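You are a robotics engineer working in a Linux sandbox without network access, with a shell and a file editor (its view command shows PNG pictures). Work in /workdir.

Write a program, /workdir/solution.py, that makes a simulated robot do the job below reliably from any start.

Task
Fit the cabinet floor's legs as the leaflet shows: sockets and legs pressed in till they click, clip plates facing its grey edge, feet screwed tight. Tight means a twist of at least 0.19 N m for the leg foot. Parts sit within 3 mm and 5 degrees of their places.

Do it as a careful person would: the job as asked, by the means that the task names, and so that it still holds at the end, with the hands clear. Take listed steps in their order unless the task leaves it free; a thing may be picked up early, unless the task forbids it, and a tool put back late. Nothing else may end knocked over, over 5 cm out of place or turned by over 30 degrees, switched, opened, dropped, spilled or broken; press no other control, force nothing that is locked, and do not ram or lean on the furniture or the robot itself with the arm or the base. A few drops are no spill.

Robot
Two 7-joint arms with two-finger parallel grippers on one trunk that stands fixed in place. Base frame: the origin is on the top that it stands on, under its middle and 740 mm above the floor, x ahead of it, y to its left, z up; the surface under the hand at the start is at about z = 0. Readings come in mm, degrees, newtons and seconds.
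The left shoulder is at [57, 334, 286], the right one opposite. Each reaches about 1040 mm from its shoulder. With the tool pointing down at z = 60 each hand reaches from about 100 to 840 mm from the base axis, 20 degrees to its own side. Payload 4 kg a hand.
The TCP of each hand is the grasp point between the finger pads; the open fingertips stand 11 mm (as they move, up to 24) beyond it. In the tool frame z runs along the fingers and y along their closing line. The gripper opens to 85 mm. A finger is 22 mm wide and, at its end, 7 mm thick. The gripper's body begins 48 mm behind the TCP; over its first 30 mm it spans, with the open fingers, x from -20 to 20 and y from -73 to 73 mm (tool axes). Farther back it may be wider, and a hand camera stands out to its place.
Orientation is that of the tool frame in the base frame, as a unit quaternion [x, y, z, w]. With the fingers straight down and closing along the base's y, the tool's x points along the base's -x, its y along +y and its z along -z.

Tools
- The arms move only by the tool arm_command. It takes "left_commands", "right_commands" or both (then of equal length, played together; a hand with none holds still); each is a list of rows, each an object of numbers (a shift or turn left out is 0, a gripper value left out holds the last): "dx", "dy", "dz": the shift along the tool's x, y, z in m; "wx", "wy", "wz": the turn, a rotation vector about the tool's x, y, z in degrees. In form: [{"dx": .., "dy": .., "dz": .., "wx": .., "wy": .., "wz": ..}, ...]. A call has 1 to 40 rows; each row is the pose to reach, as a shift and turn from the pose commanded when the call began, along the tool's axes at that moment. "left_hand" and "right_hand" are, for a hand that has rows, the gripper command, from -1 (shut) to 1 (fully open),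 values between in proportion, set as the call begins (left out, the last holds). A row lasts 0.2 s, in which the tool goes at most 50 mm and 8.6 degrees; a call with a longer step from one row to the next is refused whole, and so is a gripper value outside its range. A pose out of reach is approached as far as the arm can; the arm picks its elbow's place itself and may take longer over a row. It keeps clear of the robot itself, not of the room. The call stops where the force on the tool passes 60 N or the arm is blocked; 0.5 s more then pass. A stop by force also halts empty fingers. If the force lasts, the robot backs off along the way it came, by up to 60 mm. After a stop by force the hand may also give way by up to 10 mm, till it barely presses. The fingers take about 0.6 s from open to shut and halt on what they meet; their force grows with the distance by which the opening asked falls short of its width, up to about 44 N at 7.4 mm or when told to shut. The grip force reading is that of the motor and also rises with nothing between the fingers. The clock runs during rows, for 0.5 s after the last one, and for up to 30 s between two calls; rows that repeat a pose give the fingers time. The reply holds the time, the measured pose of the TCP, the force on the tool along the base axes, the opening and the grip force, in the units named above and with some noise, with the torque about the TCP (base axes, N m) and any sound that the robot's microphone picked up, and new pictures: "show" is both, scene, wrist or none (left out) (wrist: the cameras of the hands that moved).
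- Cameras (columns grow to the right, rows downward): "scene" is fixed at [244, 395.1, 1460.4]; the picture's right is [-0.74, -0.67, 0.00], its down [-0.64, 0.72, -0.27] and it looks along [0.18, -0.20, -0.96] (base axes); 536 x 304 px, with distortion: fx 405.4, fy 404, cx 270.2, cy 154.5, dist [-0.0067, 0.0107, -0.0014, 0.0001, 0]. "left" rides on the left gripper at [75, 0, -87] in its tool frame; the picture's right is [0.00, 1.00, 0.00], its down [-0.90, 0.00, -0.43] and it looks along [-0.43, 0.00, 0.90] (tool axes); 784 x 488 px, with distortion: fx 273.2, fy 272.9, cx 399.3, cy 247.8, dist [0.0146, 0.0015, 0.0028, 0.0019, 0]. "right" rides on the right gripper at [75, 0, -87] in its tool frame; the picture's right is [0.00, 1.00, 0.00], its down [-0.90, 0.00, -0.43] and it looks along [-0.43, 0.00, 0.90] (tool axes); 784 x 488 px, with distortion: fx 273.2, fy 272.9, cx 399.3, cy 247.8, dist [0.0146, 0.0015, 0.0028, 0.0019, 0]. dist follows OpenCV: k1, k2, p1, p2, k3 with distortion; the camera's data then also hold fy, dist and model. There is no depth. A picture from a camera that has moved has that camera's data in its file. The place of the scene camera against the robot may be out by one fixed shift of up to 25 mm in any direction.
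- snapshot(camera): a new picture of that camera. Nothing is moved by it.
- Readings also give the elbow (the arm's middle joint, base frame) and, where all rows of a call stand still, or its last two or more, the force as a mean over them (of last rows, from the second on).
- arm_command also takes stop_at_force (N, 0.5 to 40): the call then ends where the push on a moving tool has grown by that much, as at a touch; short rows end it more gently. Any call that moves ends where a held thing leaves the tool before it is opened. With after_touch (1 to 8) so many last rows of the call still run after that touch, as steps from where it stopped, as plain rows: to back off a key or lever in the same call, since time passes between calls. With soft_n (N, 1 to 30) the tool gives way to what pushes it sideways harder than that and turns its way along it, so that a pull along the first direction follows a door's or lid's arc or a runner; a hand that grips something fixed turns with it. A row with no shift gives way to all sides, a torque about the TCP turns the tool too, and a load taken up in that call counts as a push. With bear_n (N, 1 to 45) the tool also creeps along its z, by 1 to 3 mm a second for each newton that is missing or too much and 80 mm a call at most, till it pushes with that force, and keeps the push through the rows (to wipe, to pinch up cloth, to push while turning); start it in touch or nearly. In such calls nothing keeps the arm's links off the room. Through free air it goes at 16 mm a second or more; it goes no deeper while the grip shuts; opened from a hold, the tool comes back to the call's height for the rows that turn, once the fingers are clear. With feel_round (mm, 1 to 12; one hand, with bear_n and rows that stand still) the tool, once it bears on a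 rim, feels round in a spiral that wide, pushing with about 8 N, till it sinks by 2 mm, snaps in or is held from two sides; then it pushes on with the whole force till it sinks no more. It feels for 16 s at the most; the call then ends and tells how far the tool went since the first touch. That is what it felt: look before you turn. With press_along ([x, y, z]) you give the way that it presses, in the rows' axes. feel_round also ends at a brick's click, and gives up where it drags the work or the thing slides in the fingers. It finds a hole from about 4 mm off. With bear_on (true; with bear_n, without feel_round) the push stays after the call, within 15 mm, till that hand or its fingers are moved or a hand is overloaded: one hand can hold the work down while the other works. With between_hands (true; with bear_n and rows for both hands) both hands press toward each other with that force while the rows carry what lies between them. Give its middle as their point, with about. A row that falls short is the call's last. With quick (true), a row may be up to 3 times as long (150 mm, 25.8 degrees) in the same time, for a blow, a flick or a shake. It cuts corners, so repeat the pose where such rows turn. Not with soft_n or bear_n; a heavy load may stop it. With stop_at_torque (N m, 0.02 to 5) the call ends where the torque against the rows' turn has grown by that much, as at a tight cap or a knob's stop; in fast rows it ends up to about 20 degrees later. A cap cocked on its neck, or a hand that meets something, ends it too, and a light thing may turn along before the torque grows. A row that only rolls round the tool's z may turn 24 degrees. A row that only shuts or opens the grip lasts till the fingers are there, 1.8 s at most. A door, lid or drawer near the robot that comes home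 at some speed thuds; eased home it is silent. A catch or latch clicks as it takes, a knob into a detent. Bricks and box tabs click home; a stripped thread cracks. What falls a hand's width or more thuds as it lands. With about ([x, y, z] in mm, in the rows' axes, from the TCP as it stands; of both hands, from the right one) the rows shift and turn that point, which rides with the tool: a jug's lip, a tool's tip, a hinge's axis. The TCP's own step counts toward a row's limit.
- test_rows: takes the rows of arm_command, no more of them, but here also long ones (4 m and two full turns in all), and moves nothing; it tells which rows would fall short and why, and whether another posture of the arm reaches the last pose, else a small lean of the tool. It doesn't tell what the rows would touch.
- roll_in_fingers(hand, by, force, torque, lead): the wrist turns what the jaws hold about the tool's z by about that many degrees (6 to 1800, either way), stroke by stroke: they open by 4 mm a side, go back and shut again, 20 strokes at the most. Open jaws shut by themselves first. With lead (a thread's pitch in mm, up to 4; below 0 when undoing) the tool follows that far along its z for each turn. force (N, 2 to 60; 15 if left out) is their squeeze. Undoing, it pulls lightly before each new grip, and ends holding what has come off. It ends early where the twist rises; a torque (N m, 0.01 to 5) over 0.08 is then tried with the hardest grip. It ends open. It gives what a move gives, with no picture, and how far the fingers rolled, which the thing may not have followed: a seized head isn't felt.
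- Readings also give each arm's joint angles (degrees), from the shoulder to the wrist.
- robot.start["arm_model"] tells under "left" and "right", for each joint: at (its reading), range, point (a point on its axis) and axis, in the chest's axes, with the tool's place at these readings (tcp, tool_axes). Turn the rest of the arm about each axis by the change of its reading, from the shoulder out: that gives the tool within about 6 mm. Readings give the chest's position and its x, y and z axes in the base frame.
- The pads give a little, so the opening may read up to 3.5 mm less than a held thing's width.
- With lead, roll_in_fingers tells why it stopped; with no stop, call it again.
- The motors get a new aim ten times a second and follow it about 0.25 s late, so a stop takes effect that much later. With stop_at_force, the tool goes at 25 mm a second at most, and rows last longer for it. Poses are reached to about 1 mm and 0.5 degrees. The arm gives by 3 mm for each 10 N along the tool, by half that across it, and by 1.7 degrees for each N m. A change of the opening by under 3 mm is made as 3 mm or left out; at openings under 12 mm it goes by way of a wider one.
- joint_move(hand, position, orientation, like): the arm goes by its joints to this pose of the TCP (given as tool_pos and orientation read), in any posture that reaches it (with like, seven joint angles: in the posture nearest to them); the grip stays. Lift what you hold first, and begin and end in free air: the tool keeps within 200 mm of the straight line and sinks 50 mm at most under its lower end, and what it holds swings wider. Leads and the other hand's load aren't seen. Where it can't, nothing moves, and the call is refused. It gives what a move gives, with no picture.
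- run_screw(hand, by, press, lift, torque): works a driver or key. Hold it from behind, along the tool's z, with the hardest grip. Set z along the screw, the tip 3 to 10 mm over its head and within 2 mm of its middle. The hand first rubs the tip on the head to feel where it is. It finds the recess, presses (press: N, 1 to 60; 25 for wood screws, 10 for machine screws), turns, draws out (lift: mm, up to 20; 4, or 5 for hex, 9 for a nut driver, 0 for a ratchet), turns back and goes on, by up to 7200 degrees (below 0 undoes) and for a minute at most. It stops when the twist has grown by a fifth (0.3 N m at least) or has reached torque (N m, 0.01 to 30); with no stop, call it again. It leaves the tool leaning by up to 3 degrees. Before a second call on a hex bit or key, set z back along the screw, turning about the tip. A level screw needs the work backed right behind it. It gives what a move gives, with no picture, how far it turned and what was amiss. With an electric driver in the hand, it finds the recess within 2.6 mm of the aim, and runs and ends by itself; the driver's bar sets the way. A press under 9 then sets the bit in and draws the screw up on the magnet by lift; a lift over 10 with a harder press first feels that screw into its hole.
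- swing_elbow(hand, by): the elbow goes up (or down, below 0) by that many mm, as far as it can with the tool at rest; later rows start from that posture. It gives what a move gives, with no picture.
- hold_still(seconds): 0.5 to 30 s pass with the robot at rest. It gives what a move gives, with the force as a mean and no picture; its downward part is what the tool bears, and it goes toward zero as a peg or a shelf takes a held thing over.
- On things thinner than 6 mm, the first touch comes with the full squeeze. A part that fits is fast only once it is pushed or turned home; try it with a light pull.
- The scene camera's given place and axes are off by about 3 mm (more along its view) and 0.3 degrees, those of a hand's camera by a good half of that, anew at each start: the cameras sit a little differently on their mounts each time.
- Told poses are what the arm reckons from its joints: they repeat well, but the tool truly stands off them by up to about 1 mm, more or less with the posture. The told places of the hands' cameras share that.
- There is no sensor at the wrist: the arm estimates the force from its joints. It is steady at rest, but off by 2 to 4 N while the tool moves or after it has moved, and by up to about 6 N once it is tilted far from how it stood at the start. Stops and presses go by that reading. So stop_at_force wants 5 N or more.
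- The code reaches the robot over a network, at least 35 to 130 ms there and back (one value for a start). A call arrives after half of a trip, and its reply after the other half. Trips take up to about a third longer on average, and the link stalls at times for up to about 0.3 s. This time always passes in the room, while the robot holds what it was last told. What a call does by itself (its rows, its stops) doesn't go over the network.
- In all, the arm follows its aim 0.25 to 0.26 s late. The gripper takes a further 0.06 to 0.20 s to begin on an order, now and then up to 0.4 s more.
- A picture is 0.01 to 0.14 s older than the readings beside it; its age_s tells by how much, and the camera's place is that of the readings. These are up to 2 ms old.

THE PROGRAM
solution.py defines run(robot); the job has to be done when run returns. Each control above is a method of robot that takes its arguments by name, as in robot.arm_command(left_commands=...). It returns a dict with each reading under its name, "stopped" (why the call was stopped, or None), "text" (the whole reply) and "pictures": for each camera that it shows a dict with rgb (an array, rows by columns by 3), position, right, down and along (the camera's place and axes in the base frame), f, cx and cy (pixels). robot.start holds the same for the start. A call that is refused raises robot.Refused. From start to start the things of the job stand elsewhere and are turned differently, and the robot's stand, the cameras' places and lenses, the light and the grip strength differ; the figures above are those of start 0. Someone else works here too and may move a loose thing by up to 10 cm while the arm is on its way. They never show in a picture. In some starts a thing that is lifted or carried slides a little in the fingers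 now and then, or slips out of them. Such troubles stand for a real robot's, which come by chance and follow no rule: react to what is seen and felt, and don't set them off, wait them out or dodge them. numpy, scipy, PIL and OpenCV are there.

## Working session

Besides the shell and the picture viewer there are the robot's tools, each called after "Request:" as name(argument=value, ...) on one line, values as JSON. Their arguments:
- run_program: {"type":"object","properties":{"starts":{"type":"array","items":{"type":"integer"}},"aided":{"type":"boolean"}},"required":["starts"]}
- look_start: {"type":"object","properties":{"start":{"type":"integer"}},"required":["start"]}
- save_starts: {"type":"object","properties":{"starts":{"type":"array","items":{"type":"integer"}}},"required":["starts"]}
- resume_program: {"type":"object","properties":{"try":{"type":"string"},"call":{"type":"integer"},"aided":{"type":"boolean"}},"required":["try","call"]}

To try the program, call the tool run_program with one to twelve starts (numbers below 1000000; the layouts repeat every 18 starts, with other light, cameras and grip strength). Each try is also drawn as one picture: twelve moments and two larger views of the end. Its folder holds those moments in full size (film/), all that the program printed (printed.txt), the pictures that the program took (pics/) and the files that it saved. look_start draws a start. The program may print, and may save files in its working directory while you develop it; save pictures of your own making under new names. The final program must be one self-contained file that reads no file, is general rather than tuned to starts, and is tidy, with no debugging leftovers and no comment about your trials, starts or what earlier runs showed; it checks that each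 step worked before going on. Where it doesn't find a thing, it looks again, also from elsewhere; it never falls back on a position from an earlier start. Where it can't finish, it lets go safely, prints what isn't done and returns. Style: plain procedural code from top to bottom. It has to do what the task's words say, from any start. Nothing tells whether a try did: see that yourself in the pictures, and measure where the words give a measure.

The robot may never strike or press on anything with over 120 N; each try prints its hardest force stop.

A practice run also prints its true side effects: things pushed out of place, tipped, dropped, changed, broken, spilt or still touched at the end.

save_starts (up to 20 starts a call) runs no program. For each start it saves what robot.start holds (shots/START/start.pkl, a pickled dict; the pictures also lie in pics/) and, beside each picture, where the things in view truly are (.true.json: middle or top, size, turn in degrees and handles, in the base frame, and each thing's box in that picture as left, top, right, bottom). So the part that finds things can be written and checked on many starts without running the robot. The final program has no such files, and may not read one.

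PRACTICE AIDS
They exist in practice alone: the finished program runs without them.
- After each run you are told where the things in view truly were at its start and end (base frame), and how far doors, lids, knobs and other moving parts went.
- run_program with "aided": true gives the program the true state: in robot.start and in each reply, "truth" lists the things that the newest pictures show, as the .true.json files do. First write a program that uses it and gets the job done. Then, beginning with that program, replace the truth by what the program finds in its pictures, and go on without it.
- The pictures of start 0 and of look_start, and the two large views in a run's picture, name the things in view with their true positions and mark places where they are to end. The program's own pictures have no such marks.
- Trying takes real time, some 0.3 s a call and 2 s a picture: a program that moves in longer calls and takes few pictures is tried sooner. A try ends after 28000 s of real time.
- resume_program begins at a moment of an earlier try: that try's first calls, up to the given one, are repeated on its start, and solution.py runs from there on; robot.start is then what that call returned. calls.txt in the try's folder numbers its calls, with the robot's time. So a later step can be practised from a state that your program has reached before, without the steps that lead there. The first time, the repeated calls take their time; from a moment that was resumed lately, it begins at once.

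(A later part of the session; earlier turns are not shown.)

Request:
run_program(starts=[80,81,82,84,85,86,87,88,89,90,91,92], aided=false)

```text
start 80: the program ran to its end; ended at 1148 s after 414 calls; force stops 0; side effects: none; picture: runs/038_start80/film.png
truly, at the start (base frame, mm): toe kick clip middle [467.0, 456.0, 9.0], turned 25.0 degrees; toe kick clip middle [316.0, 600.0, 9.0], turned -102.0 degrees; leg socket middle [89.0, 233.0, 18.0], turned 18.0 degrees; cabinet leg middle [123.0, -241.0, 16.0], turned 102.0 degrees; leg foot middle [316.0, -60.0, 21.0], turned 105.0 degrees; leg socket middle [157.0, 478.0, 18.0], turned 162.0 degrees; cabinet leg middle [414.0, -179.0, 16.0], turned 25.0 degrees; leg foot middle [220.0, -279.0, 21.0], turned 88.0 degrees; leg socket middle [505.0, 570.0, 18.0], turned -72.0 degrees; cabinet leg middle [410.0, -64.0, 16.0], turned 43.0 degrees; leg foot middle [127.0, -23.0, 21.0], turned -151.0 degrees; leg socket middle [253.0, 469.0, 18.0], turned 12.0 degrees; cabinet leg middle [350.0, -314.0, 16.0], turned 30.0 degrees; leg foot middle [89.0, 94.0, 21.0], turned 40.0 degrees; leaflet middle [650.0, 117.0, 133.0], turned -93.0 degrees; cabinet floor middle [307.0, 200.0, 10.0], turned -90.0 degrees
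truly, at the end (base frame, mm): toe kick clip middle [244.0, 340.0, 56.0], turned -93.0 degrees; toe kick clip middle [231.0, 71.0, 56.0], turned -93.0 degrees; leg socket middle [239.0, 70.0, 29.0], turned 31.0 degrees; cabinet leg middle [239.0, 70.0, 67.0], turned 162.0 degrees; leg foot middle [252.0, 340.0, 104.0], turned 88.0 degrees; leg socket middle [252.0, 340.0, 29.0], turned 129.0 degrees; cabinet leg middle [381.0, 334.0, 67.0], turned -63.0 degrees; leg foot middle [239.0, 70.0, 104.0], turned 115.0 degrees; leg socket middle [369.0, 64.0, 29.0], turned -135.0 degrees; cabinet leg middle [369.0, 64.0, 67.0], turned 12.0 degrees; leg foot middle [369.0, 64.0, 104.0], turned 133.0 degrees; leg socket middle [381.0, 334.0, 29.0], turned 40.0 degrees; cabinet leg middle [252.0, 340.0, 67.0], turned -62.0 degrees; leg foot middle [381.0, 334.0, 104.0], turned -53.0 degrees
done: sockets, legs, clips and feet are fitted

start 81: the program ran to its end; ended at 1183 s after 434 calls; force stops 0; side effects: none; picture: runs/038_start81/film.png
truly, at the start (base frame, mm): toe kick clip middle [591.0, 503.0, 9.0], turned 136.0 degrees; toe kick clip middle [471.0, 177.0, 9.0], turned -56.0 degrees; leg socket middle [376.0, 442.0, 18.0], turned -21.0 degrees; cabinet leg middle [100.0, -128.0, 16.0], turned 48.0 degrees; leg foot middle [370.0, -306.0, 21.0], turned -11.0 degrees; cabinet leg middle [192.0, -96.0, 16.0], turned -80.0 degrees; leg foot middle [430.0, -215.0, 21.0], turned 87.0 degrees; leg socket middle [273.0, 486.0, 18.0], turned -41.0 degrees; cabinet leg middle [405.0, -77.0, 16.0], turned 48.0 degrees; leg foot middle [285.0, -37.0, 21.0], turned -102.0 degrees; leg socket middle [315.0, 615.0, 18.0], turned 43.0 degrees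; cabinet leg middle [189.0, -274.0, 16.0], turned 120.0 degrees; leg foot middle [329.0, -180.0, 21.0], turned 74.0 degrees; leaflet middle [634.0, 178.0, 133.0], turned -87.0 degrees; cabinet floor middle [307.0, 200.0, 10.0], turned -90.0 degrees
truly, at the end (base frame, mm): toe kick clip middle [243.0, 338.0, 56.0], turned -91.0 degrees; toe kick clip middle [237.0, 68.0, 56.0], turned -91.0 degrees; leg socket middle [381.0, 335.0, 29.0], turned 52.0 degrees; cabinet leg middle [245.0, 68.0, 67.0], turned -16.0 degrees; leg foot middle [251.0, 338.0, 104.0], turned -133.0 degrees; leg socket middle [251.0, 338.0, 29.0], turned -28.0 degrees; cabinet leg middle [251.0, 338.0, 67.0], turned -77.0 degrees; leg foot middle [375.0, 65.0, 104.0], turned 101.0 degrees; leg socket middle [245.0, 68.0, 29.0], turned -57.0 degrees; cabinet leg middle [375.0, 65.0, 67.0], turned 28.0 degrees; leg foot middle [381.0, 335.0, 104.0], turned 32.0 degrees; leg socket middle [375.0, 65.0, 29.0], turned -15.0 degrees; cabinet leg middle [381.0, 335.0, 67.0], turned -91.0 degrees; leg foot middle [245.0, 68.0, 104.0], turned 73.0 degrees
a socket slipped out of the fingers
done: sockets, legs, clips and feet are fitted

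start 82: the program ran to its end; ended at 1284 s after 470 calls; force stops 0; side effects: none; picture: runs/038_start82/film.png
truly, at the start (base frame, mm): toe kick clip middle [745.0, -120.0, 9.0], turned 20.0 degrees; toe kick clip middle [749.0, 250.0, 9.0], turned -36.0 degrees; leg socket middle [974.0, 12.0, 18.0], turned -180.0 degrees; cabinet leg middle [177.0, -19.0, 16.0], turned -78.0 degrees; leg foot middle [284.0, 28.0, 21.0], turned -164.0 degrees; leg socket middle [812.0, 92.0, 18.0], turned 125.0 degrees; cabinet leg middle [102.0, -178.0, 16.0], turned -150.0 degrees; leg foot middle [279.0, 120.0, 21.0], turned -111.0 degrees; leg socket middle [563.0, 235.0, 18.0], turned 91.0 degrees; cabinet leg middle [158.0, 264.0, 16.0], turned -153.0 degrees; leg foot middle [276.0, -139.0, 21.0], turned -99.0 degrees; leg socket middle [651.0, -127.0, 18.0], turned -12.0 degrees; cabinet leg middle [129.0, 131.0, 16.0], turned 68.0 degrees; leg foot middle [324.0, 285.0, 21.0], turned -178.0 degrees; leaflet middle [551.0, -276.0, 133.0], turned 179.0 degrees; cabinet floor middle [550.0, 43.0, 10.0], turned 180.0 degrees
truly, at the end (base frame, mm): toe kick clip middle [416.0, 110.0, 56.0], turned 179.0 degrees; toe kick clip middle [686.0, 108.0, 56.0], turned 180.0 degrees; leg socket middle [415.0, 102.0, 29.0], turned -120.0 degrees; cabinet leg middle [415.0, -28.0, 67.0], turned -135.0 degrees; leg foot middle [415.0, -28.0, 104.0], turned -164.0 degrees; leg socket middle [415.0, -28.0, 29.0], turned -44.0 degrees; cabinet leg middle [685.0, -30.0, 67.0], turned 156.0 degrees; leg foot middle [685.0, -30.0, 104.0], turned 114.0 degrees; leg socket middle [685.0, 100.0, 29.0], turned 76.0 degrees; cabinet leg middle [685.0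, 100.0, 67.0], turned -142.0 degrees; leg foot middle [685.0, 100.0, 104.0], turned 6.0 degrees; leg socket middle [685.0, -30.0, 29.0], turned 17.0 degrees; cabinet leg middle [415.0, 102.0, 67.0], turned 133.0 degrees; leg foot middle [415.0, 102.0, 104.0], turned -179.0 degrees; leaflet middle [551.0, -276.0, 133.0], turned 179.0 degrees
done: sockets, legs, clips and feet are fitted

start 84: the program ran to its end; ended at 1254 s after 438 calls; force stops 0; side effects: none; picture: runs/038_start84/film.png
truly, at the start (base frame, mm): toe kick clip middle [234.0, 370.0, 9.0], turned 29.0 degrees; toe kick clip middle [430.0, 393.0, 9.0], turned -129.0 degrees; leg socket middle [450.0, 300.0, 18.0], turned 32.0 degrees; cabinet leg middle [225.0, -265.0, 16.0], turned -73.0 degrees; leg foot middle [55.0, -120.0, 21.0], turned -31.0 degrees; leg socket middle [211.0, 486.0, 18.0], turned -11.0 degrees; cabinet leg middle [395.0, -191.0, 16.0], turned 176.0 degrees; leg foot middle [95.0, -225.0, 21.0], turned 156.0 degrees; leg socket middle [38.0, 134.0, 18.0], turned 149.0 degrees; cabinet leg middle [227.0, -424.0, 16.0], turned -138.0 degrees; leg foot middle [437.0, -352.0, 21.0], turned 155.0 degrees; leg socket middle [324.0, 499.0, 18.0], turned 166.0 degrees; cabinet leg middle [338.0, -270.0, 16.0], turned -67.0 degrees; leg foot middle [-29.0, -220.0, 21.0], turned 32.0 degrees; leaflet middle [581.0, -15.0, 133.0], turned -90.0 degrees; cabinet floor middle [257.0, 50.0, 10.0], turned -90.0 degrees
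truly, at the end (base frame, mm): toe kick clip middle [193.0, 196.0, 56.0], turned -94.0 degrees; toe kick clip middle [173.0, -73.0, 56.0], turned -95.0 degrees; leg socket middle [330.0, 185.0, 29.0], turned 117.0 degrees; cabinet leg middle [201.0, 195.0, 67.0], turned -65.0 degrees; leg foot middle [330.0, 185.0, 104.0], turned -5.0 degrees; leg socket middle [180.0, -74.0, 29.0], turned -1.0 degrees; cabinet leg middle [310.0, -84.0, 67.0], turned -170.0 degrees; leg foot middle [310.0, -84.0, 104.0], turned -89.0 degrees; leg socket middle [201.0, 195.0, 29.0], turned 114.0 degrees; leg foot middle [180.0, -74.0, 104.0], turned -104.0 degrees; leg socket middle [310.0, -84.0, 29.0], turned 56.0 degrees; cabinet leg middle [330.0, 185.0, 67.0], turned -65.0 degrees; leg foot middle [201.0, 195.0, 104.0], turned -93.0 degrees
done: sockets, legs, clips and feet are fitted

start 85: the program ran to its end; ended at 1235 s after 463 calls; force stops 0; side effects: none; picture: runs/038_start85/film.png
truly, at the start (base frame, mm): toe kick clip middle [325.0, 507.0, 9.0], turned 137.0 degrees; toe kick clip middle [238.0, 639.0, 9.0], turned -130.0 degrees; leg socket middle [122.0, 454.0, 18.0], turned 59.0 degrees; cabinet leg middle [197.0, -176.0, 16.0], turned -42.0 degrees; leg foot middle [496.0, -181.0, 21.0], turned 45.0 degrees; leg socket middle [428.0, 600.0, 18.0], turned -50.0 degrees; cabinet leg middle [295.0, -280.0, 16.0], turned 5.0 degrees; leg foot middle [124.0, 202.0, 21.0], turned 2.0 degrees; leg socket middle [232.0, 464.0, 18.0], turned 9.0 degrees; cabinet leg middle [472.0, -65.0, 16.0], turned 92.0 degrees; leg foot middle [162.0, -71.0, 21.0], turned -83.0 degrees; leg socket middle [430.0, 478.0, 18.0], turned 145.0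 degrees; cabinet leg middle [256.0, -41.0, 16.0], turned 29.0 degrees; leg foot middle [393.0, -193.0, 21.0], turned -132.0 degrees; cabinet floor middle [307.0, 200.0, 10.0], turned -90.0 degrees; leaflet middle [651.0, 134.0, 133.0], turned -89.0 degrees
truly, at the end (base frame, mm): toe kick clip middle [246.0, 332.0, 56.0], turned -93.0 degrees; toe kick clip middle [238.0, 62.0, 56.0], turned -92.0 degrees; leg socket middle [254.0, 331.0, 29.0], turned 28.0 degrees; cabinet leg middle [245.0, 62.0, 67.0], turned -47.0 degrees; leg foot middle [245.0, 62.0, 104.0], turned 58.0 degrees; leg socket middle [375.0, 58.0, 29.0], turned -127.0 degrees; cabinet leg middle [375.0, 58.0, 67.0], turned -61.0 degrees; leg foot middle [375.0, 58.0, 104.0], turned -73.0 degrees; leg socket middle [245.0, 62.0, 29.0], turned -7.0 degrees; cabinet leg middle [254.0, 331.0, 67.0], turned 62.0 degrees; leg foot middle [384.0, 327.0, 104.0], turned 111.0 degrees; leg socket middle [384.0, 327.0, 29.0], turned 99.0 degrees; cabinet leg middle [384.0, 327.0, 67.0], turned -62.0 degrees; leg foot middle [254.0, 331.0, 104.0], turned 151.0 degrees
a leg slipped out of the fingers
done: sockets, legs, clips and feet are fitted

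start 86: the program ran to its end; ended at 1229 s after 433 calls; force stops 0; side effects: none; picture: runs/038_start86/film.png
truly, at the start (base frame, mm): toe kick clip middle [251.0, 507.0, 9.0], turned 59.0 degrees; toe kick clip middle [333.0, 427.0, 9.0], turned 19.0 degrees; leg socket middle [108.0, 34.0, 18.0], turned -127.0 degrees; cabinet leg middle [345.0, -306.0, 16.0], turned 97.0 degrees; leg foot middle [157.0, -332.0, 21.0], turned 19.0 degrees; leg socket middle [162.0, 539.0, 18.0], turned 176.0 degrees; cabinet leg middle [243.0, -82.0, 16.0], turned -14.0 degrees; leg foot middle [490.0, -233.0, 21.0], turned -40.0 degrees; leg socket middle [242.0, 400.0, 18.0], turned -88.0 degrees; cabinet leg middle [128.0, -68.0, 16.0], turned 27.0 degrees; leg foot middle [127.0, -183.0, 21.0], turned 40.0 degrees; leg socket middle [471.0, 519.0, 18.0], turned 159.0 degrees; cabinet leg middle [243.0, -234.0, 16.0], turned -44.0 degrees; leg foot middle [340.0, -189.0, 21.0], turned -122.0 degrees; leaflet middle [560.0, 130.0, 133.0], turned -86.0 degrees; cabinet floor middle [307.0, 150.0, 10.0], turned -90.0 degrees
truly, at the end (base frame, mm): toe kick clip middle [245.0, 312.0, 56.0], turned -101.0 degrees; toe kick clip middle [193.0, 47.0, 56.0], turned -101.0 degrees; leg socket middle [200.0, 46.0, 29.0], turned -108.0 degrees; cabinet leg middle [380.0, 286.0, 67.0], turned -125.0 degrees; leg foot middle [328.0, 21.0, 104.0], turned -51.0 degrees; leg socket middle [380.0, 286.0, 29.0], turned -179.0 degrees; cabinet leg middle [328.0, 21.0, 67.0], turned -71.0 degrees; leg foot middle [252.0, 311.0, 104.0], turned 21.0 degrees; leg socket middle [252.0, 311.0, 29.0], turned -113.0 degrees; cabinet leg middle [252.0, 311.0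, 67.0], turned -71.0 degrees; leg foot middle [200.0, 46.0, 104.0], turned 90.0 degrees; leg socket middle [328.0, 21.0, 29.0], turned 59.0 degrees; leg foot middle [380.0, 286.0, 104.0], turned 2.0 degrees
done: sockets, legs, clips and feet are fitted

start 87: the program ran to its end; ended at 1335 s after 460 calls; force stops 0; side effects: none; picture: runs/038_start87/film.png
truly, at the start (base frame, mm): toe kick clip middle [511.0, 352.0, 9.0], turned 54.0 degrees; toe kick clip middle [503.0, 474.0, 9.0], turned -21.0 degrees; leg socket middle [57.0, 163.0, 18.0], turned 122.0 degrees; cabinet leg middle [517.0, -245.0, 16.0], turned 156.0 degrees; leg foot middle [362.0, -158.0, 21.0], turned 164.0 degrees; cabinet leg middle [199.0, -255.0, 16.0], turned 145.0 degrees; leg foot middle [266.0, -158.0, 21.0], turned 61.0 degrees; cabinet leg middle [475.0, -374.0, 16.0], turned -91.0 degrees; leg foot middle [96.0, -233.0, 21.0], turned -43.0 degrees; leg socket middle [341.0, 415.0, 18.0], turned 117.0 degrees; cabinet leg middle [62.0, -112.0, 16.0], turned -47.0 degrees; leg foot middle [260.0, -348.0, 21.0], turned 90.0 degrees; leaflet middle [650.0, 86.0, 133.0], turned -93.0 degrees; cabinet floor middle [307.0, 100.0, 10.0], turned -90.0 degrees
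truly, at the end (base frame, mm): toe kick clip middle [244.0, 238.0, 56.0], turned -91.0 degrees; toe kick clip middle [236.0, -32.0, 56.0], turned -92.0 degrees; leg socket middle [251.0, 238.0, 29.0], turned 89.0 degrees; cabinet leg middle [373.0, -36.0, 67.0], turned -79.0 degrees; leg foot middle [251.0, 238.0, 104.0], turned -152.0 degrees; leg socket middle [243.0, -32.0, 29.0], turned -54.0 degrees; leg foot middle [381.0, 234.0, 104.0], turned -63.0 degrees; leg socket middle [381.0, 234.0, 29.0], turned -71.0 degrees; cabinet leg middle [381.0, 234.0, 67.0], turned -47.0 degrees; leg foot middle [373.0, -36.0, 104.0], turned 29.0 degrees; leg socket middle [373.0, -36.0, 29.0], turned 11.0 degrees; cabinet leg middle [251.0, 238.0, 67.0], turned 112.0 degrees; leg foot middle [243.0, -32.0, 104.0], turned 59.0 degrees
a leg slipped out of the fingers
a leg slipped out of the fingers
a clip slipped out of the fingers
done: sockets, legs, clips and feet are fitted

start 88: the program ran to its end; ended at 1284 s after 468 calls; force stops 0; side effects: none; picture: runs/038_start88/film.png
truly, at the start (base frame, mm): toe kick clip middle [500.0, 455.0, 9.0], turned 65.0 degrees; toe kick clip middle [527.0, 540.0, 9.0], turned 58.0 degrees; leg socket middle [268.0, 488.0, 18.0], turned -176.0 degrees; cabinet leg middle [328.0, -336.0, 16.0], turned 169.0 degrees; leg foot middle [170.0, -324.0, 21.0], turned 86.0 degrees; leg socket middle [157.0, 520.0, 18.0], turned 80.0 degrees; cabinet leg middle [261.0, -138.0, 16.0], turned 157.0 degrees; leg foot middle [105.0, 144.0, 21.0], turned -2.0 degrees; leg socket middle [352.0, 400.0, 18.0], turned -133.0 degrees; cabinet leg middle [443.0, -132.0, 16.0], turned -101.0 degrees; leg foot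 middle [26.0, -109.0, 21.0], turned -124.0 degrees; leg socket middle [319.0, 586.0, 18.0], turned 127.0 degrees; cabinet leg middle [373.0, -139.0, 16.0], turned 101.0 degrees; leg foot middle [471.0, -272.0, 21.0], turned 67.0 degrees; leaflet middle [613.0, 140.0, 133.0], turned -82.0 degrees; cabinet floor middle [307.0, 150.0, 10.0], turned -90.0 degrees
truly, at the end (base frame, mm): toe kick clip middle [244.0, 283.0, 56.0], turned -91.0 degrees; toe kick clip middle [239.0, 13.0, 56.0], turned -91.0 degrees; leg socket middle [381.0, 281.0, 29.0], turned -147.0 degrees; cabinet leg middle [381.0, 281.0, 67.0], turned -101.0 degrees; leg foot middle [377.0, 11.0, 104.0], turned -20.0 degrees; leg socket middle [251.0, 283.0, 29.0], turned 34.0 degrees; leg foot middle [381.0, 281.0, 104.0], turned -123.0 degrees; leg socket middle [247.0, 13.0, 29.0], turned 170.0 degrees; cabinet leg middle [377.0, 11.0, 67.0], turned -67.0 degrees; leg foot middle [247.0, 13.0, 104.0], turned -95.0 degrees; leg socket middle [377.0, 11.0, 29.0], turned 21.0 degrees; cabinet leg middle [247.0, 13.0, 67.0], turned 0.0 degrees; leg foot middle [251.0, 283.0, 104.0], turned 123.0 degrees
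a socket slipped out of the fingers
done: sockets, legs, clips and feet are fitted

start 89: the program ran to its end; ended at 1221 s after 442 calls; force stops 0; side effects: none; picture: runs/038_start89/film.png
truly, at the start (base frame, mm): toe kick clip middle [462.0, 443.0, 9.0], turned 66.0 degrees; leg socket middle [246.0, 456.0, 18.0], turned 116.0 degrees; cabinet leg middle [164.0, -89.0, 16.0], turned 173.0 degrees; leg foot middle [235.0, -293.0, 21.0], turned 101.0 degrees; cabinet leg middle [455.0, -166.0, 16.0], turned 155.0 degrees; leg foot middle [106.0, 56.0, 21.0], turned -43.0 degrees; leg socket middle [355.0, 626.0, 18.0], turned 94.0 degrees; cabinet leg middle [383.0, -75.0, 16.0], turned 130.0 degrees; leg foot middle [253.0, -73.0, 21.0], turned 87.0 degrees; leg socket middle [363.0, 495.0, 18.0], turned -175.0 degrees; cabinet leg middle [169.0, -196.0, 16.0], turned 172.0 degrees; leg foot middle [362.0, -254.0, 21.0], turned -114.0 degrees; leaflet middle [641.0, 245.0, 133.0], turned -96.0 degrees; cabinet floor middle [307.0, 200.0, 10.0], turned -90.0 degrees
truly, at the end (base frame, mm): toe kick clip middle [248.0, 337.0, 56.0], turned -92.0 degrees; toe kick clip middle [235.0, 67.0, 56.0], turned -93.0 degrees; leg socket middle [242.0, 67.0, 29.0], turned 99.0 degrees; cabinet leg middle [385.0, 331.0, 67.0], turned -83.0 degrees; leg foot middle [242.0, 67.0, 104.0], turned 113.0 degrees; leg socket middle [255.0, 337.0, 29.0], turned -70.0 degrees; cabinet leg middle [242.0, 67.0, 67.0], turned -14.0 degrees; leg foot middle [372.0, 61.0, 104.0], turned 45.0 degrees; leg socket middle [372.0, 61.0, 29.0], turned 16.0 degrees; cabinet leg middle [372.0, 61.0, 67.0], turned 147.0 degrees; leg foot middle [385.0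, 331.0, 104.0], turned -50.0 degrees; leg socket middle [385.0, 331.0, 29.0], turned 137.0 degrees; cabinet leg middle [255.0, 337.0, 67.0], turned -78.0 degrees; leg foot middle [255.0, 337.0, 104.0], turned 124.0 degrees
done: sockets, legs, clips and feet are fitted

start 90: the program ran to its end; ended at 1368 s after 513 calls; force stops 0; side effects: none; picture: runs/038_start90/film.png
truly, at the start (base frame, mm): toe kick clip middle [456.0, -139.0, 9.0], turned 171.0 degrees; toe kick clip middle [810.0, -62.0, 9.0], turned 7.0 degrees; leg socket middle [990.0, 167.0, 18.0], turned 140.0 degrees; cabinet leg middle [70.0, 153.0, 16.0], turned 12.0 degrees; leg foot middle [264.0, 139.0, 21.0], turned 97.0 degrees; leg socket middle [672.0, 292.0, 18.0], turned -80.0 degrees; cabinet leg middle [259.0, 9.0, 16.0], turned 5.0 degrees; leg foot middle [273.0, 279.0, 21.0], turned 116.0 degrees; leg socket middle [830.0, 43.0, 18.0], turned 158.0 degrees; cabinet leg middle [175.0, 126.0, 16.0], turned 119.0 degrees; leg foot middle [136.0, -71.0, 21.0], turned -51.0 degrees; leg socket middle [967.0, 5.0, 18.0], turned -144.0 degrees; cabinet leg middle [114.0, 39.0, 16.0], turned 161.0 degrees; leg foot middle [370.0, -140.0, 21.0], turned 175.0 degrees; leaflet middle [529.0, -307.0, 133.0], turned -178.0 degrees; cabinet floor middle [550.0, 43.0, 10.0], turned 180.0 degrees
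truly, at the end (base frame, mm): toe kick clip middle [421.0, 126.0, 56.0], turned 175.0 degrees; toe kick clip middle [689.0, 99.0, 56.0], turned 174.0 degrees; leg socket middle [407.0, -10.0, 29.0], turned -16.0 degrees; cabinet leg middle [407.0, -10.0, 67.0], turned 55.0 degrees; leg foot middle [676.0, -37.0, 104.0], turned -42.0 degrees; leg socket middle [689.0, 92.0, 29.0], turned -115.0 degrees; leg foot middle [689.0, 92.0, 104.0], turned 50.0 degrees; leg socket middle [676.0, -37.0, 29.0], turned 105.0 degrees; cabinet leg middle [689.0, 92.0, 67.0], turned 146.0 degrees; leg foot middle [420.0, 119.0, 104.0], turned -11.0 degrees; leg socket middle [420.0, 119.0, 29.0], turned 165.0 degrees; cabinet leg middle [676.0, -37.0, 67.0], turned -107.0 degrees; leg foot middle [407.0, -10.0, 104.0], turned 140.0 degrees; leaflet middle [529.0, -307.0, 133.0], turned -178.0 degrees
a leg slipped out of the fingers
done: sockets, legs, clips and feet are fitted

start 91: the program ran to its end; ended at 1221 s after 450 calls; force stops 0; side effects: none; picture: runs/038_start91/film.png
truly, at the start (base frame, mm): toe kick clip middle [352.0, 455.0, 9.0], turned -18.0 degrees; toe kick clip middle [280.0, 541.0, 9.0], turned -144.0 degrees; leg socket middle [173.0, 425.0, 18.0], turned -14.0 degrees; cabinet leg middle [283.0, -122.0, 16.0], turned -82.0 degrees; leg foot middle [160.0, -321.0, 21.0], turned -59.0 degrees; leg socket middle [160.0, 532.0, 18.0], turned 30.0 degrees; cabinet leg middle [451.0, 16.0, 16.0], turned -96.0 degrees; leg foot middle [109.0, -160.0, 21.0], turned -123.0 degrees; leg socket middle [428.0, 123.0, 18.0], turned 137.0 degrees; cabinet leg middle [343.0, -328.0, 16.0], turned 108.0 degrees; leg foot middle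 [423.0, -269.0, 21.0], turned 161.0 degrees; leg socket middle [-12.0, 241.0, 18.0], turned 29.0 degrees; cabinet leg middle [237.0, -238.0, 16.0], turned 17.0 degrees; leg foot middle [345.0, -152.0, 21.0], turned -32.0 degrees; leaflet middle [603.0, 63.0, 133.0], turned -92.0 degrees; cabinet floor middle [257.0, 150.0, 10.0], turned -90.0 degrees
truly, at the end (base frame, mm): toe kick clip middle [188.0, 16.0, 56.0], turned -91.0 degrees; toe kick clip middle [193.0, 286.0, 56.0], turned -91.0 degrees; leg socket middle [200.0, 286.0, 29.0], turned 31.0 degrees; cabinet leg middle [325.0, 14.0, 67.0], turned 55.0 degrees; leg foot middle [325.0, 14.0, 104.0], turned -150.0 degrees; leg socket middle [195.0, 16.0, 29.0], turned -16.0 degrees; cabinet leg middle [195.0, 16.0, 67.0], turned -46.0 degrees; leg foot middle [195.0, 16.0, 104.0], turned -95.0 degrees; leg socket middle [325.0, 14.0, 29.0], turned 136.0 degrees; cabinet leg middle [200.0, 286.0, 67.0], turned -76.0 degrees; leg foot middle [200.0, 286.0, 104.0], turned -139.0 degrees; leg socket middle [330.0, 284.0, 29.0], turned -33.0 degrees; cabinet leg middle [330.0, 284.0, 67.0], turned -51.0 degrees; leg foot middle [330.0, 284.0, 104.0], turned -8.0 degrees
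a socket slipped out of the fingers
a leg slipped out of the fingers
a clip slipped out of the fingers
done: sockets, legs, clips and feet are fitted

start 92: the program ran to its end; ended at 1389 s after 510 calls; force stops 0; side effects: none; picture: runs/038_start92/film.png
truly, at the start (base frame, mm): toe kick clip middle [491.0, -134.0, 9.0], turned -84.0 degrees; toe kick clip middle [706.0, 226.0, 9.0], turned -122.0 degrees; leg socket middle [991.0, 71.0, 18.0], turned 132.0 degrees; cabinet leg middle [272.0, -133.0, 16.0], turned -47.0 degrees; leg foot middle [295.0, -31.0, 21.0], turned -91.0 degrees; leg socket middle [853.0, -123.0, 18.0], turned -62.0 degrees; cabinet leg middle [188.0, 74.0, 16.0], turned -26.0 degrees; leg socket middle [826.0, -1.0, 18.0], turned 43.0 degrees; cabinet leg middle [362.0, -124.0, 16.0], turned 67.0 degrees; leg foot middle [303.0, 64.0, 21.0], turned 59.0 degrees; leg socket middle [853.0, 250.0, 18.0], turned 67.0 degrees; cabinet leg middle [175.0, -203.0, 16.0], turned -118.0 degrees; leg foot middle [366.0, 296.0, 21.0], turned -119.0 degrees; leaflet middle [572.0, -307.0, 133.0], turned -173.0 degrees; cabinet floor middle [550.0, 43.0, 10.0], turned 180.0 degrees
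truly, at the end (base frame, mm): toe kick clip middle [415.0, 110.0, 56.0], turned 180.0 degrees; toe kick clip middle [686.0, 107.0, 56.0], turned 180.0 degrees; leg socket middle [414.0, -27.0, 29.0], turned 13.0 degrees; cabinet leg middle [684.0, -30.0, 67.0], turned -166.0 degrees; leg foot middle [415.0, 103.0, 104.0], turned -59.0 degrees; leg socket middle [684.0, -30.0, 29.0], turned -93.0 degrees; cabinet leg middle [685.0, 100.0, 67.0], turned 165.0 degrees; leg foot middle [685.0, 100.0, 104.0], turned 19.0 degrees; leg socket middle [685.0, 100.0, 29.0], turned 27.0 degrees; leg foot middle [414.0, -27.0, 104.0], turned 43.0 degrees; leg socket middle [415.0, 103.0, 29.0], turned -69.0 degrees; cabinet leg middle [414.0, -27.0, 67.0], turned 20.0 degrees; leg foot middle [684.0, -30.0, 104.0], turned -27.0 degrees; leaflet middle [572.0, -307.0, 133.0], turned -173.0 degrees
a foot slipped out of the fingers
done: sockets, legs, clips and feet are fitted
```

```bash
cd /workdir && ls runs/038_start86 && cmp <(cat src/*.py) solution.py && echo same; for s in 80 81 82 84 85 86 87 88 89 90 91 92; do echo "== $s: $(tr '\n' ';' < runs/038_start$s/printed.txt)"; done; head -20 runs/038_start86/calls.txt; wc -l runs/038_start86/calls.txt
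```

```text
calls.txt
film
film.png
pics
printed.txt
solution.py
same
== 80: done: sockets, legs, clips and feet are fitted;
== 81: a socket slipped out of the fingers;done: sockets, legs, clips and feet are fitted;
== 82: done: sockets, legs, clips and feet are fitted;
== 84: done: sockets, legs, clips and feet are fitted;
== 85: a leg slipped out of the fingers;done: sockets, legs, clips and feet are fitted;
== 86: done: sockets, legs, clips and feet are fitted;
== 87: a leg slipped out of the fingers;a leg slipped out of the fingers;a clip slipped out of the fingers;done: sockets, legs, clips and feet are fitted;
== 88: a socket slipped out of the fingers;done: sockets, legs, clips and feet are fitted;
== 89: done: sockets, legs, clips and feet are fitted;
== 90: a leg slipped out of the fingers;done: sockets, legs, clips and feet are fitted;
== 91: a socket slipped out of the fingers;a leg slipped out of the fingers;a clip slipped out of the fingers;done: sockets, legs, clips and feet are fitted;
== 92: a foot slipped out of the fingers;done: sockets, legs, clips and feet are fitted;
1 1.0 s arm_command
2 2.3 s arm_command
3 2.4 s snapshot
4 5.6 s joint_move
5 5.6 s snapshot
6 11.7 s joint_move
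7 14.4 s joint_move
8 17.6 s joint_move
9 21.6 s joint_move
10 25.0 s joint_move
11 25.0 s snapshot
12 29.0 s joint_move
13 32.8 s joint_move
14 32.9 s snapshot
15 36.8 s joint_move
16 40.6 s joint_move
17 40.7 s snapshot
18 44.6 s joint_move
19 47.6 s joint_move
20 50.9 s joint_move
433 runs/038_start86/calls.txt
```

View /workdir/runs/038_start86/film.png

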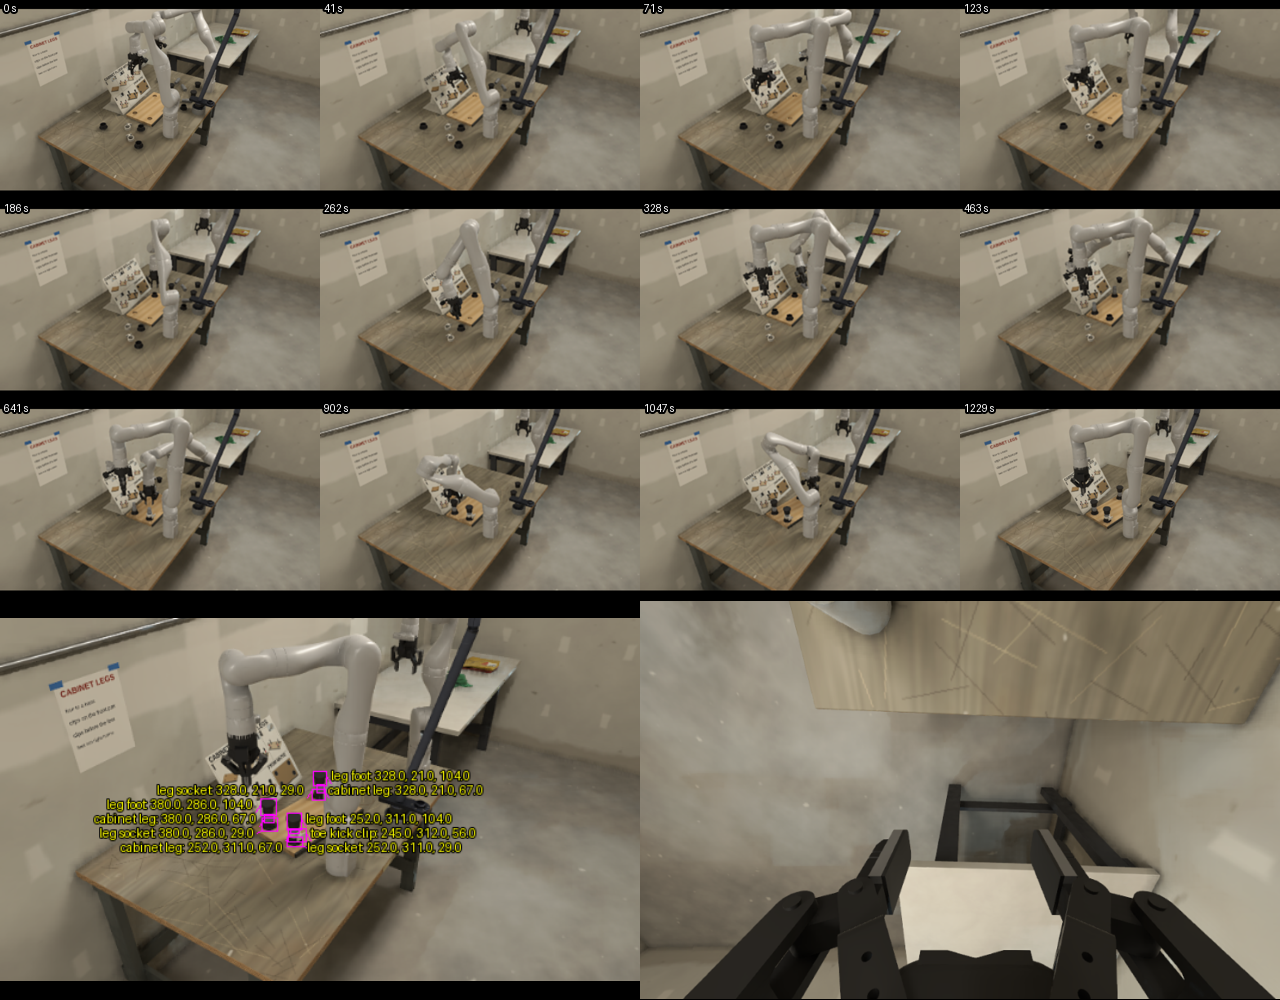

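```bash
cd /workdir && cat > tmp/m038.py <<'EOF'
import numpy as np
# start: board middle, yaw, sockets, clips (x, y, yaw)
D = {
80: ((307,200),-90,[(239,70),(252,340),(369,64),(381,334)],[(244,340,-93),(231,71,-93)]),
81: ((307,200),-90,[(381,335),(251,338),(245,68),(375,65)],[(243,338,-91),(237,68,-91)]),
82: ((550,43),180,[(415,102),(415,-28),(685,100),(685,-30)],[(416,110,179),(686,108,180)]),
84: ((257,50),-90,[(330,185),(180,-74),(201,195),(310,-84)],[(193,196,-94),(173,-73,-95)]),
85: ((307,200),-90,[(254,331),(375,58),(245,62),(384,327)],[(246,332,-93),(238,62,-92)]),
86: ((307,150),-90,[(200,46),(380,286),(252,311),(328,21)],[(245,312,-101),(193,47,-101)]),
87: ((307,100),-90,[(251,238),(243,-32),(381,234),(373,-36)],[(244,238,-91),(236,-32,-92)]),
88: ((307,150),-90,[(381,281),(251,283),(247,13),(377,11)],[(244,283,-91),(239,13,-91)]),
89: ((307,200),-90,[(242,67),(255,337),(372,61),(385,331)],[(248,337,-92),(235,67,-93)]),
90: ((550,43),180,[(407,-10),(689,92),(676,-37),(420,119)],[(421,126,175),(689,99,174)]),
91: ((257,150),-90,[(200,286),(195,16),(325,14),(330,284)],[(188,16,-91),(193,286,-91)]),
92: ((550,43),180,[(414,-27),(684,-30),(685,100),(415,103)],[(415,110,180),(686,107,180)]),
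}
for s,(mid,yaw,so,cl) in D.items():
    so=np.array(so,float); c=so.mean(0)
    u=np.linalg.svd(so-c)[2][0]; a=np.degrees(np.arctan2(u[1],u[0]))
    turn=(a-yaw+90)%180-90; end=yaw+turn
    front=np.array([np.cos(np.radians(end-90)),np.sin(np.radians(end-90))])
    print(s,"board moved %.0f mm, turned %.1f"%(np.linalg.norm(c+6*front-mid),turn),
          "| clip off grey edge",[round((k[2]-end+180)%360-180,1) for k in cl],
          "| on front legs",[bool((np.array(k[:2])-c)@front>60) for k in cl])
EOF
python3 tmp/m038.py; grep -n "roll_in" runs/038_start86/calls.txt; ls runs/038_start86/pics | wc -l; ls runs/038_start86/pics | tail -30; grep "^##" runs/035_start79/log.txt | tail -30; cat dev/replay.py | head -60
```

```text
80 board moved 4 mm, turned -2.7 | clip off grey edge [np.float64(-0.3), np.float64(-0.3)] | on front legs [True, True]
81 board moved 2 mm, turned -1.3 | clip off grey edge [np.float64(0.3), np.float64(0.3)] | on front legs [True, True]
82 board moved 1 mm, turned -0.6 | clip off grey edge [np.float64(-0.4), np.float64(0.6)] | on front legs [True, True]
84 board moved 10 mm, turned -4.3 | clip off grey edge [np.float64(0.3), np.float64(-0.7)] | on front legs [True, True]
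85 board moved 6 mm, turned -2.0 | clip off grey edge [np.float64(-1.0), np.float64(-0.0)] | on front legs [True, True]
86 board moved 29 mm, turned -11.1 | clip off grey edge [np.float64(0.1), np.float64(0.1)] | on front legs [True, True]
87 board moved 2 mm, turned -1.7 | clip off grey edge [np.float64(0.7), np.float64(-0.3)] | on front legs [True, True]
88 board moved 3 mm, turned -0.8 | clip off grey edge [np.float64(-0.2), np.float64(-0.2)] | on front legs [True, True]
89 board moved 1 mm, turned -2.8 | clip off grey edge [np.float64(0.8), np.float64(-0.2)] | on front legs [True, True]
90 board moved 4 mm, turned -5.7 | clip off grey edge [np.float64(0.7), np.float64(-0.3)] | on front legs [True, True]
91 board moved 1 mm, turned -1.1 | clip off grey edge [np.float64(0.1), np.float64(0.1)] | on front legs [True, True]
92 board moved 1 mm, turned -0.7 | clip off grey edge [np.float64(0.7), np.float64(0.7)] | on front legs [True, True]
331:331 744.1 s roll_in_fingers
332:332 782.4 s roll_in_fingers
363:363 901.7 s roll_in_fingers
364:364 927.6 s roll_in_fingers
397:397 1046.6 s roll_in_fingers
398:398 1082.2 s roll_in_fingers
425:425 1192.0 s roll_in_fingers
426:426 1217.7 s roll_in_fingers
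154
387_right.json
387_right.png
390_right.json
390_right.png
395_right.json
395_right.png
405_left.json
405_left.png
421_left.json
421_left.png
424_left.json
424_left.png
429_left.json
429_left.png
431_left.json
431_left.png
433_left.json
433_left.png
435_left.json
435_left.png
441_left.json
441_left.png
457_left.json
457_left.png
461_left.json
461_left.png
465_left.json
465_left.png
471_left.json
471_left.png
## put_down left clip [0]
## -> put_down OK
## press_home clip hole 0
## -> press_home OK
## face_front hole 0
## -> face_front OK
## pick_up right foot[442.6, -326.4, 20.3] m1.62 lean 0 width 53
## -> pick_up OK
## put_down right foot [0, 1, 2, 3]
## -> put_down OK
## screw_home foot hole 0
## -> screw_home OK
## pick_up right foot[499.8, -110.5, 20.3] m1.42 lean 0 width 53
## -> pick_up OK
## put_down right foot [1, 2, 3]
## -> put_down OK
## screw_home foot hole 2
## -> screw_home OK
## pick_up right foot[287.2, -422.4, 20.3] m1.66 lean 15 width 53
## -> pick_up OK
## put_down right foot [1, 3]
## -> put_down OK
## screw_home foot hole 1
## -> screw_home OK
## pick_up right foot[210.6, -179.7, 20.3] m1.48 lean 15 width 53
## -> pick_up OK
## put_down right foot [3]
## -> put_down OK
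## screw_home foot hole 3
## -> screw_home OK
exec(open('/workdir/dev/lib.py').read())
import re
def run_dir(run): return glob.glob('/workdir/runs/%s*'%run)[0]
def snaps(run):
    d=run_dir(run); pics=sorted([f for f in glob.glob(d+'/pics/*.png') if not os.path.basename(f).startswith('000')],key=lambda f:int(os.path.basename(f).split('_')[0]))
    lines=open(d+'/log.txt').read().split('\n'); ctx={}; step=''
    for i,l in enumerate(lines):
        if l.startswith('## ') and not l.startswith('## ->'): step=l[3:]
        m=re.match(r'(\d+) snap',l)
        if m: ctx[int(m.group(1))]=(step,lines[i+1])
    for f,p in zip(sorted(glob.glob(d+'/snap_*.pkl')),pics):
        n=int(f[-8:-4]); yield n,f,p,ctx.get(n,('',''))
def load_snap(f,p):
    cell=pickle.load(open(f,'rb')); cell.setdefault('searches',0); j=json.load(open(p[:-4]+'.json')); name=os.path.basename(p)[:-4].split('_')[1]
    shot=dict(j.get('camera',j) if isinstance(j.get('camera',j),dict) else j); shot['rgb']=cv2.imread(p)[:,:,::-1].copy()
    return cell,name,S.develop(cell,name,shot),shot
def overlay(shot,picture,edge_sets,crop=None,scale=2,gamma=0.6):
    maps=cv2.initUndistortRectifyMap(picture['lens'],np.array(shot['dist']),None,picture['lens'],picture['size'],cv2.CV_32FC1)
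    im=cv2.remap(shot['rgb'][:,:,::-1],*maps,cv2.INTER_CUBIC); im=np.uint8(255*(im/255.)**gamma)
    im=cv2.resize(im,None,fx=scale,fy=scale,interpolation=cv2.INTER_CUBIC)
    for edges,c in edge_sets:
        for x,y in (project(picture,edges[:,0])+0.5)*scale-0.5: cv2.circle(im,(int(x*16),int(y*16)),12,c,-1,cv2.LINE_AA,4)
    if crop: im=im[crop[1]*scale:crop[3]*scale,crop[0]*scale:crop[2]*scale]
    return im
def sheet(ims,cols,out):
    ims=ims+[ims[0]*0]*(-len(ims)%cols); cv2.imwrite(out,np.vstack([np.hstack(ims[i:i+cols]) for i in range(0,len(ims),cols)]))
```

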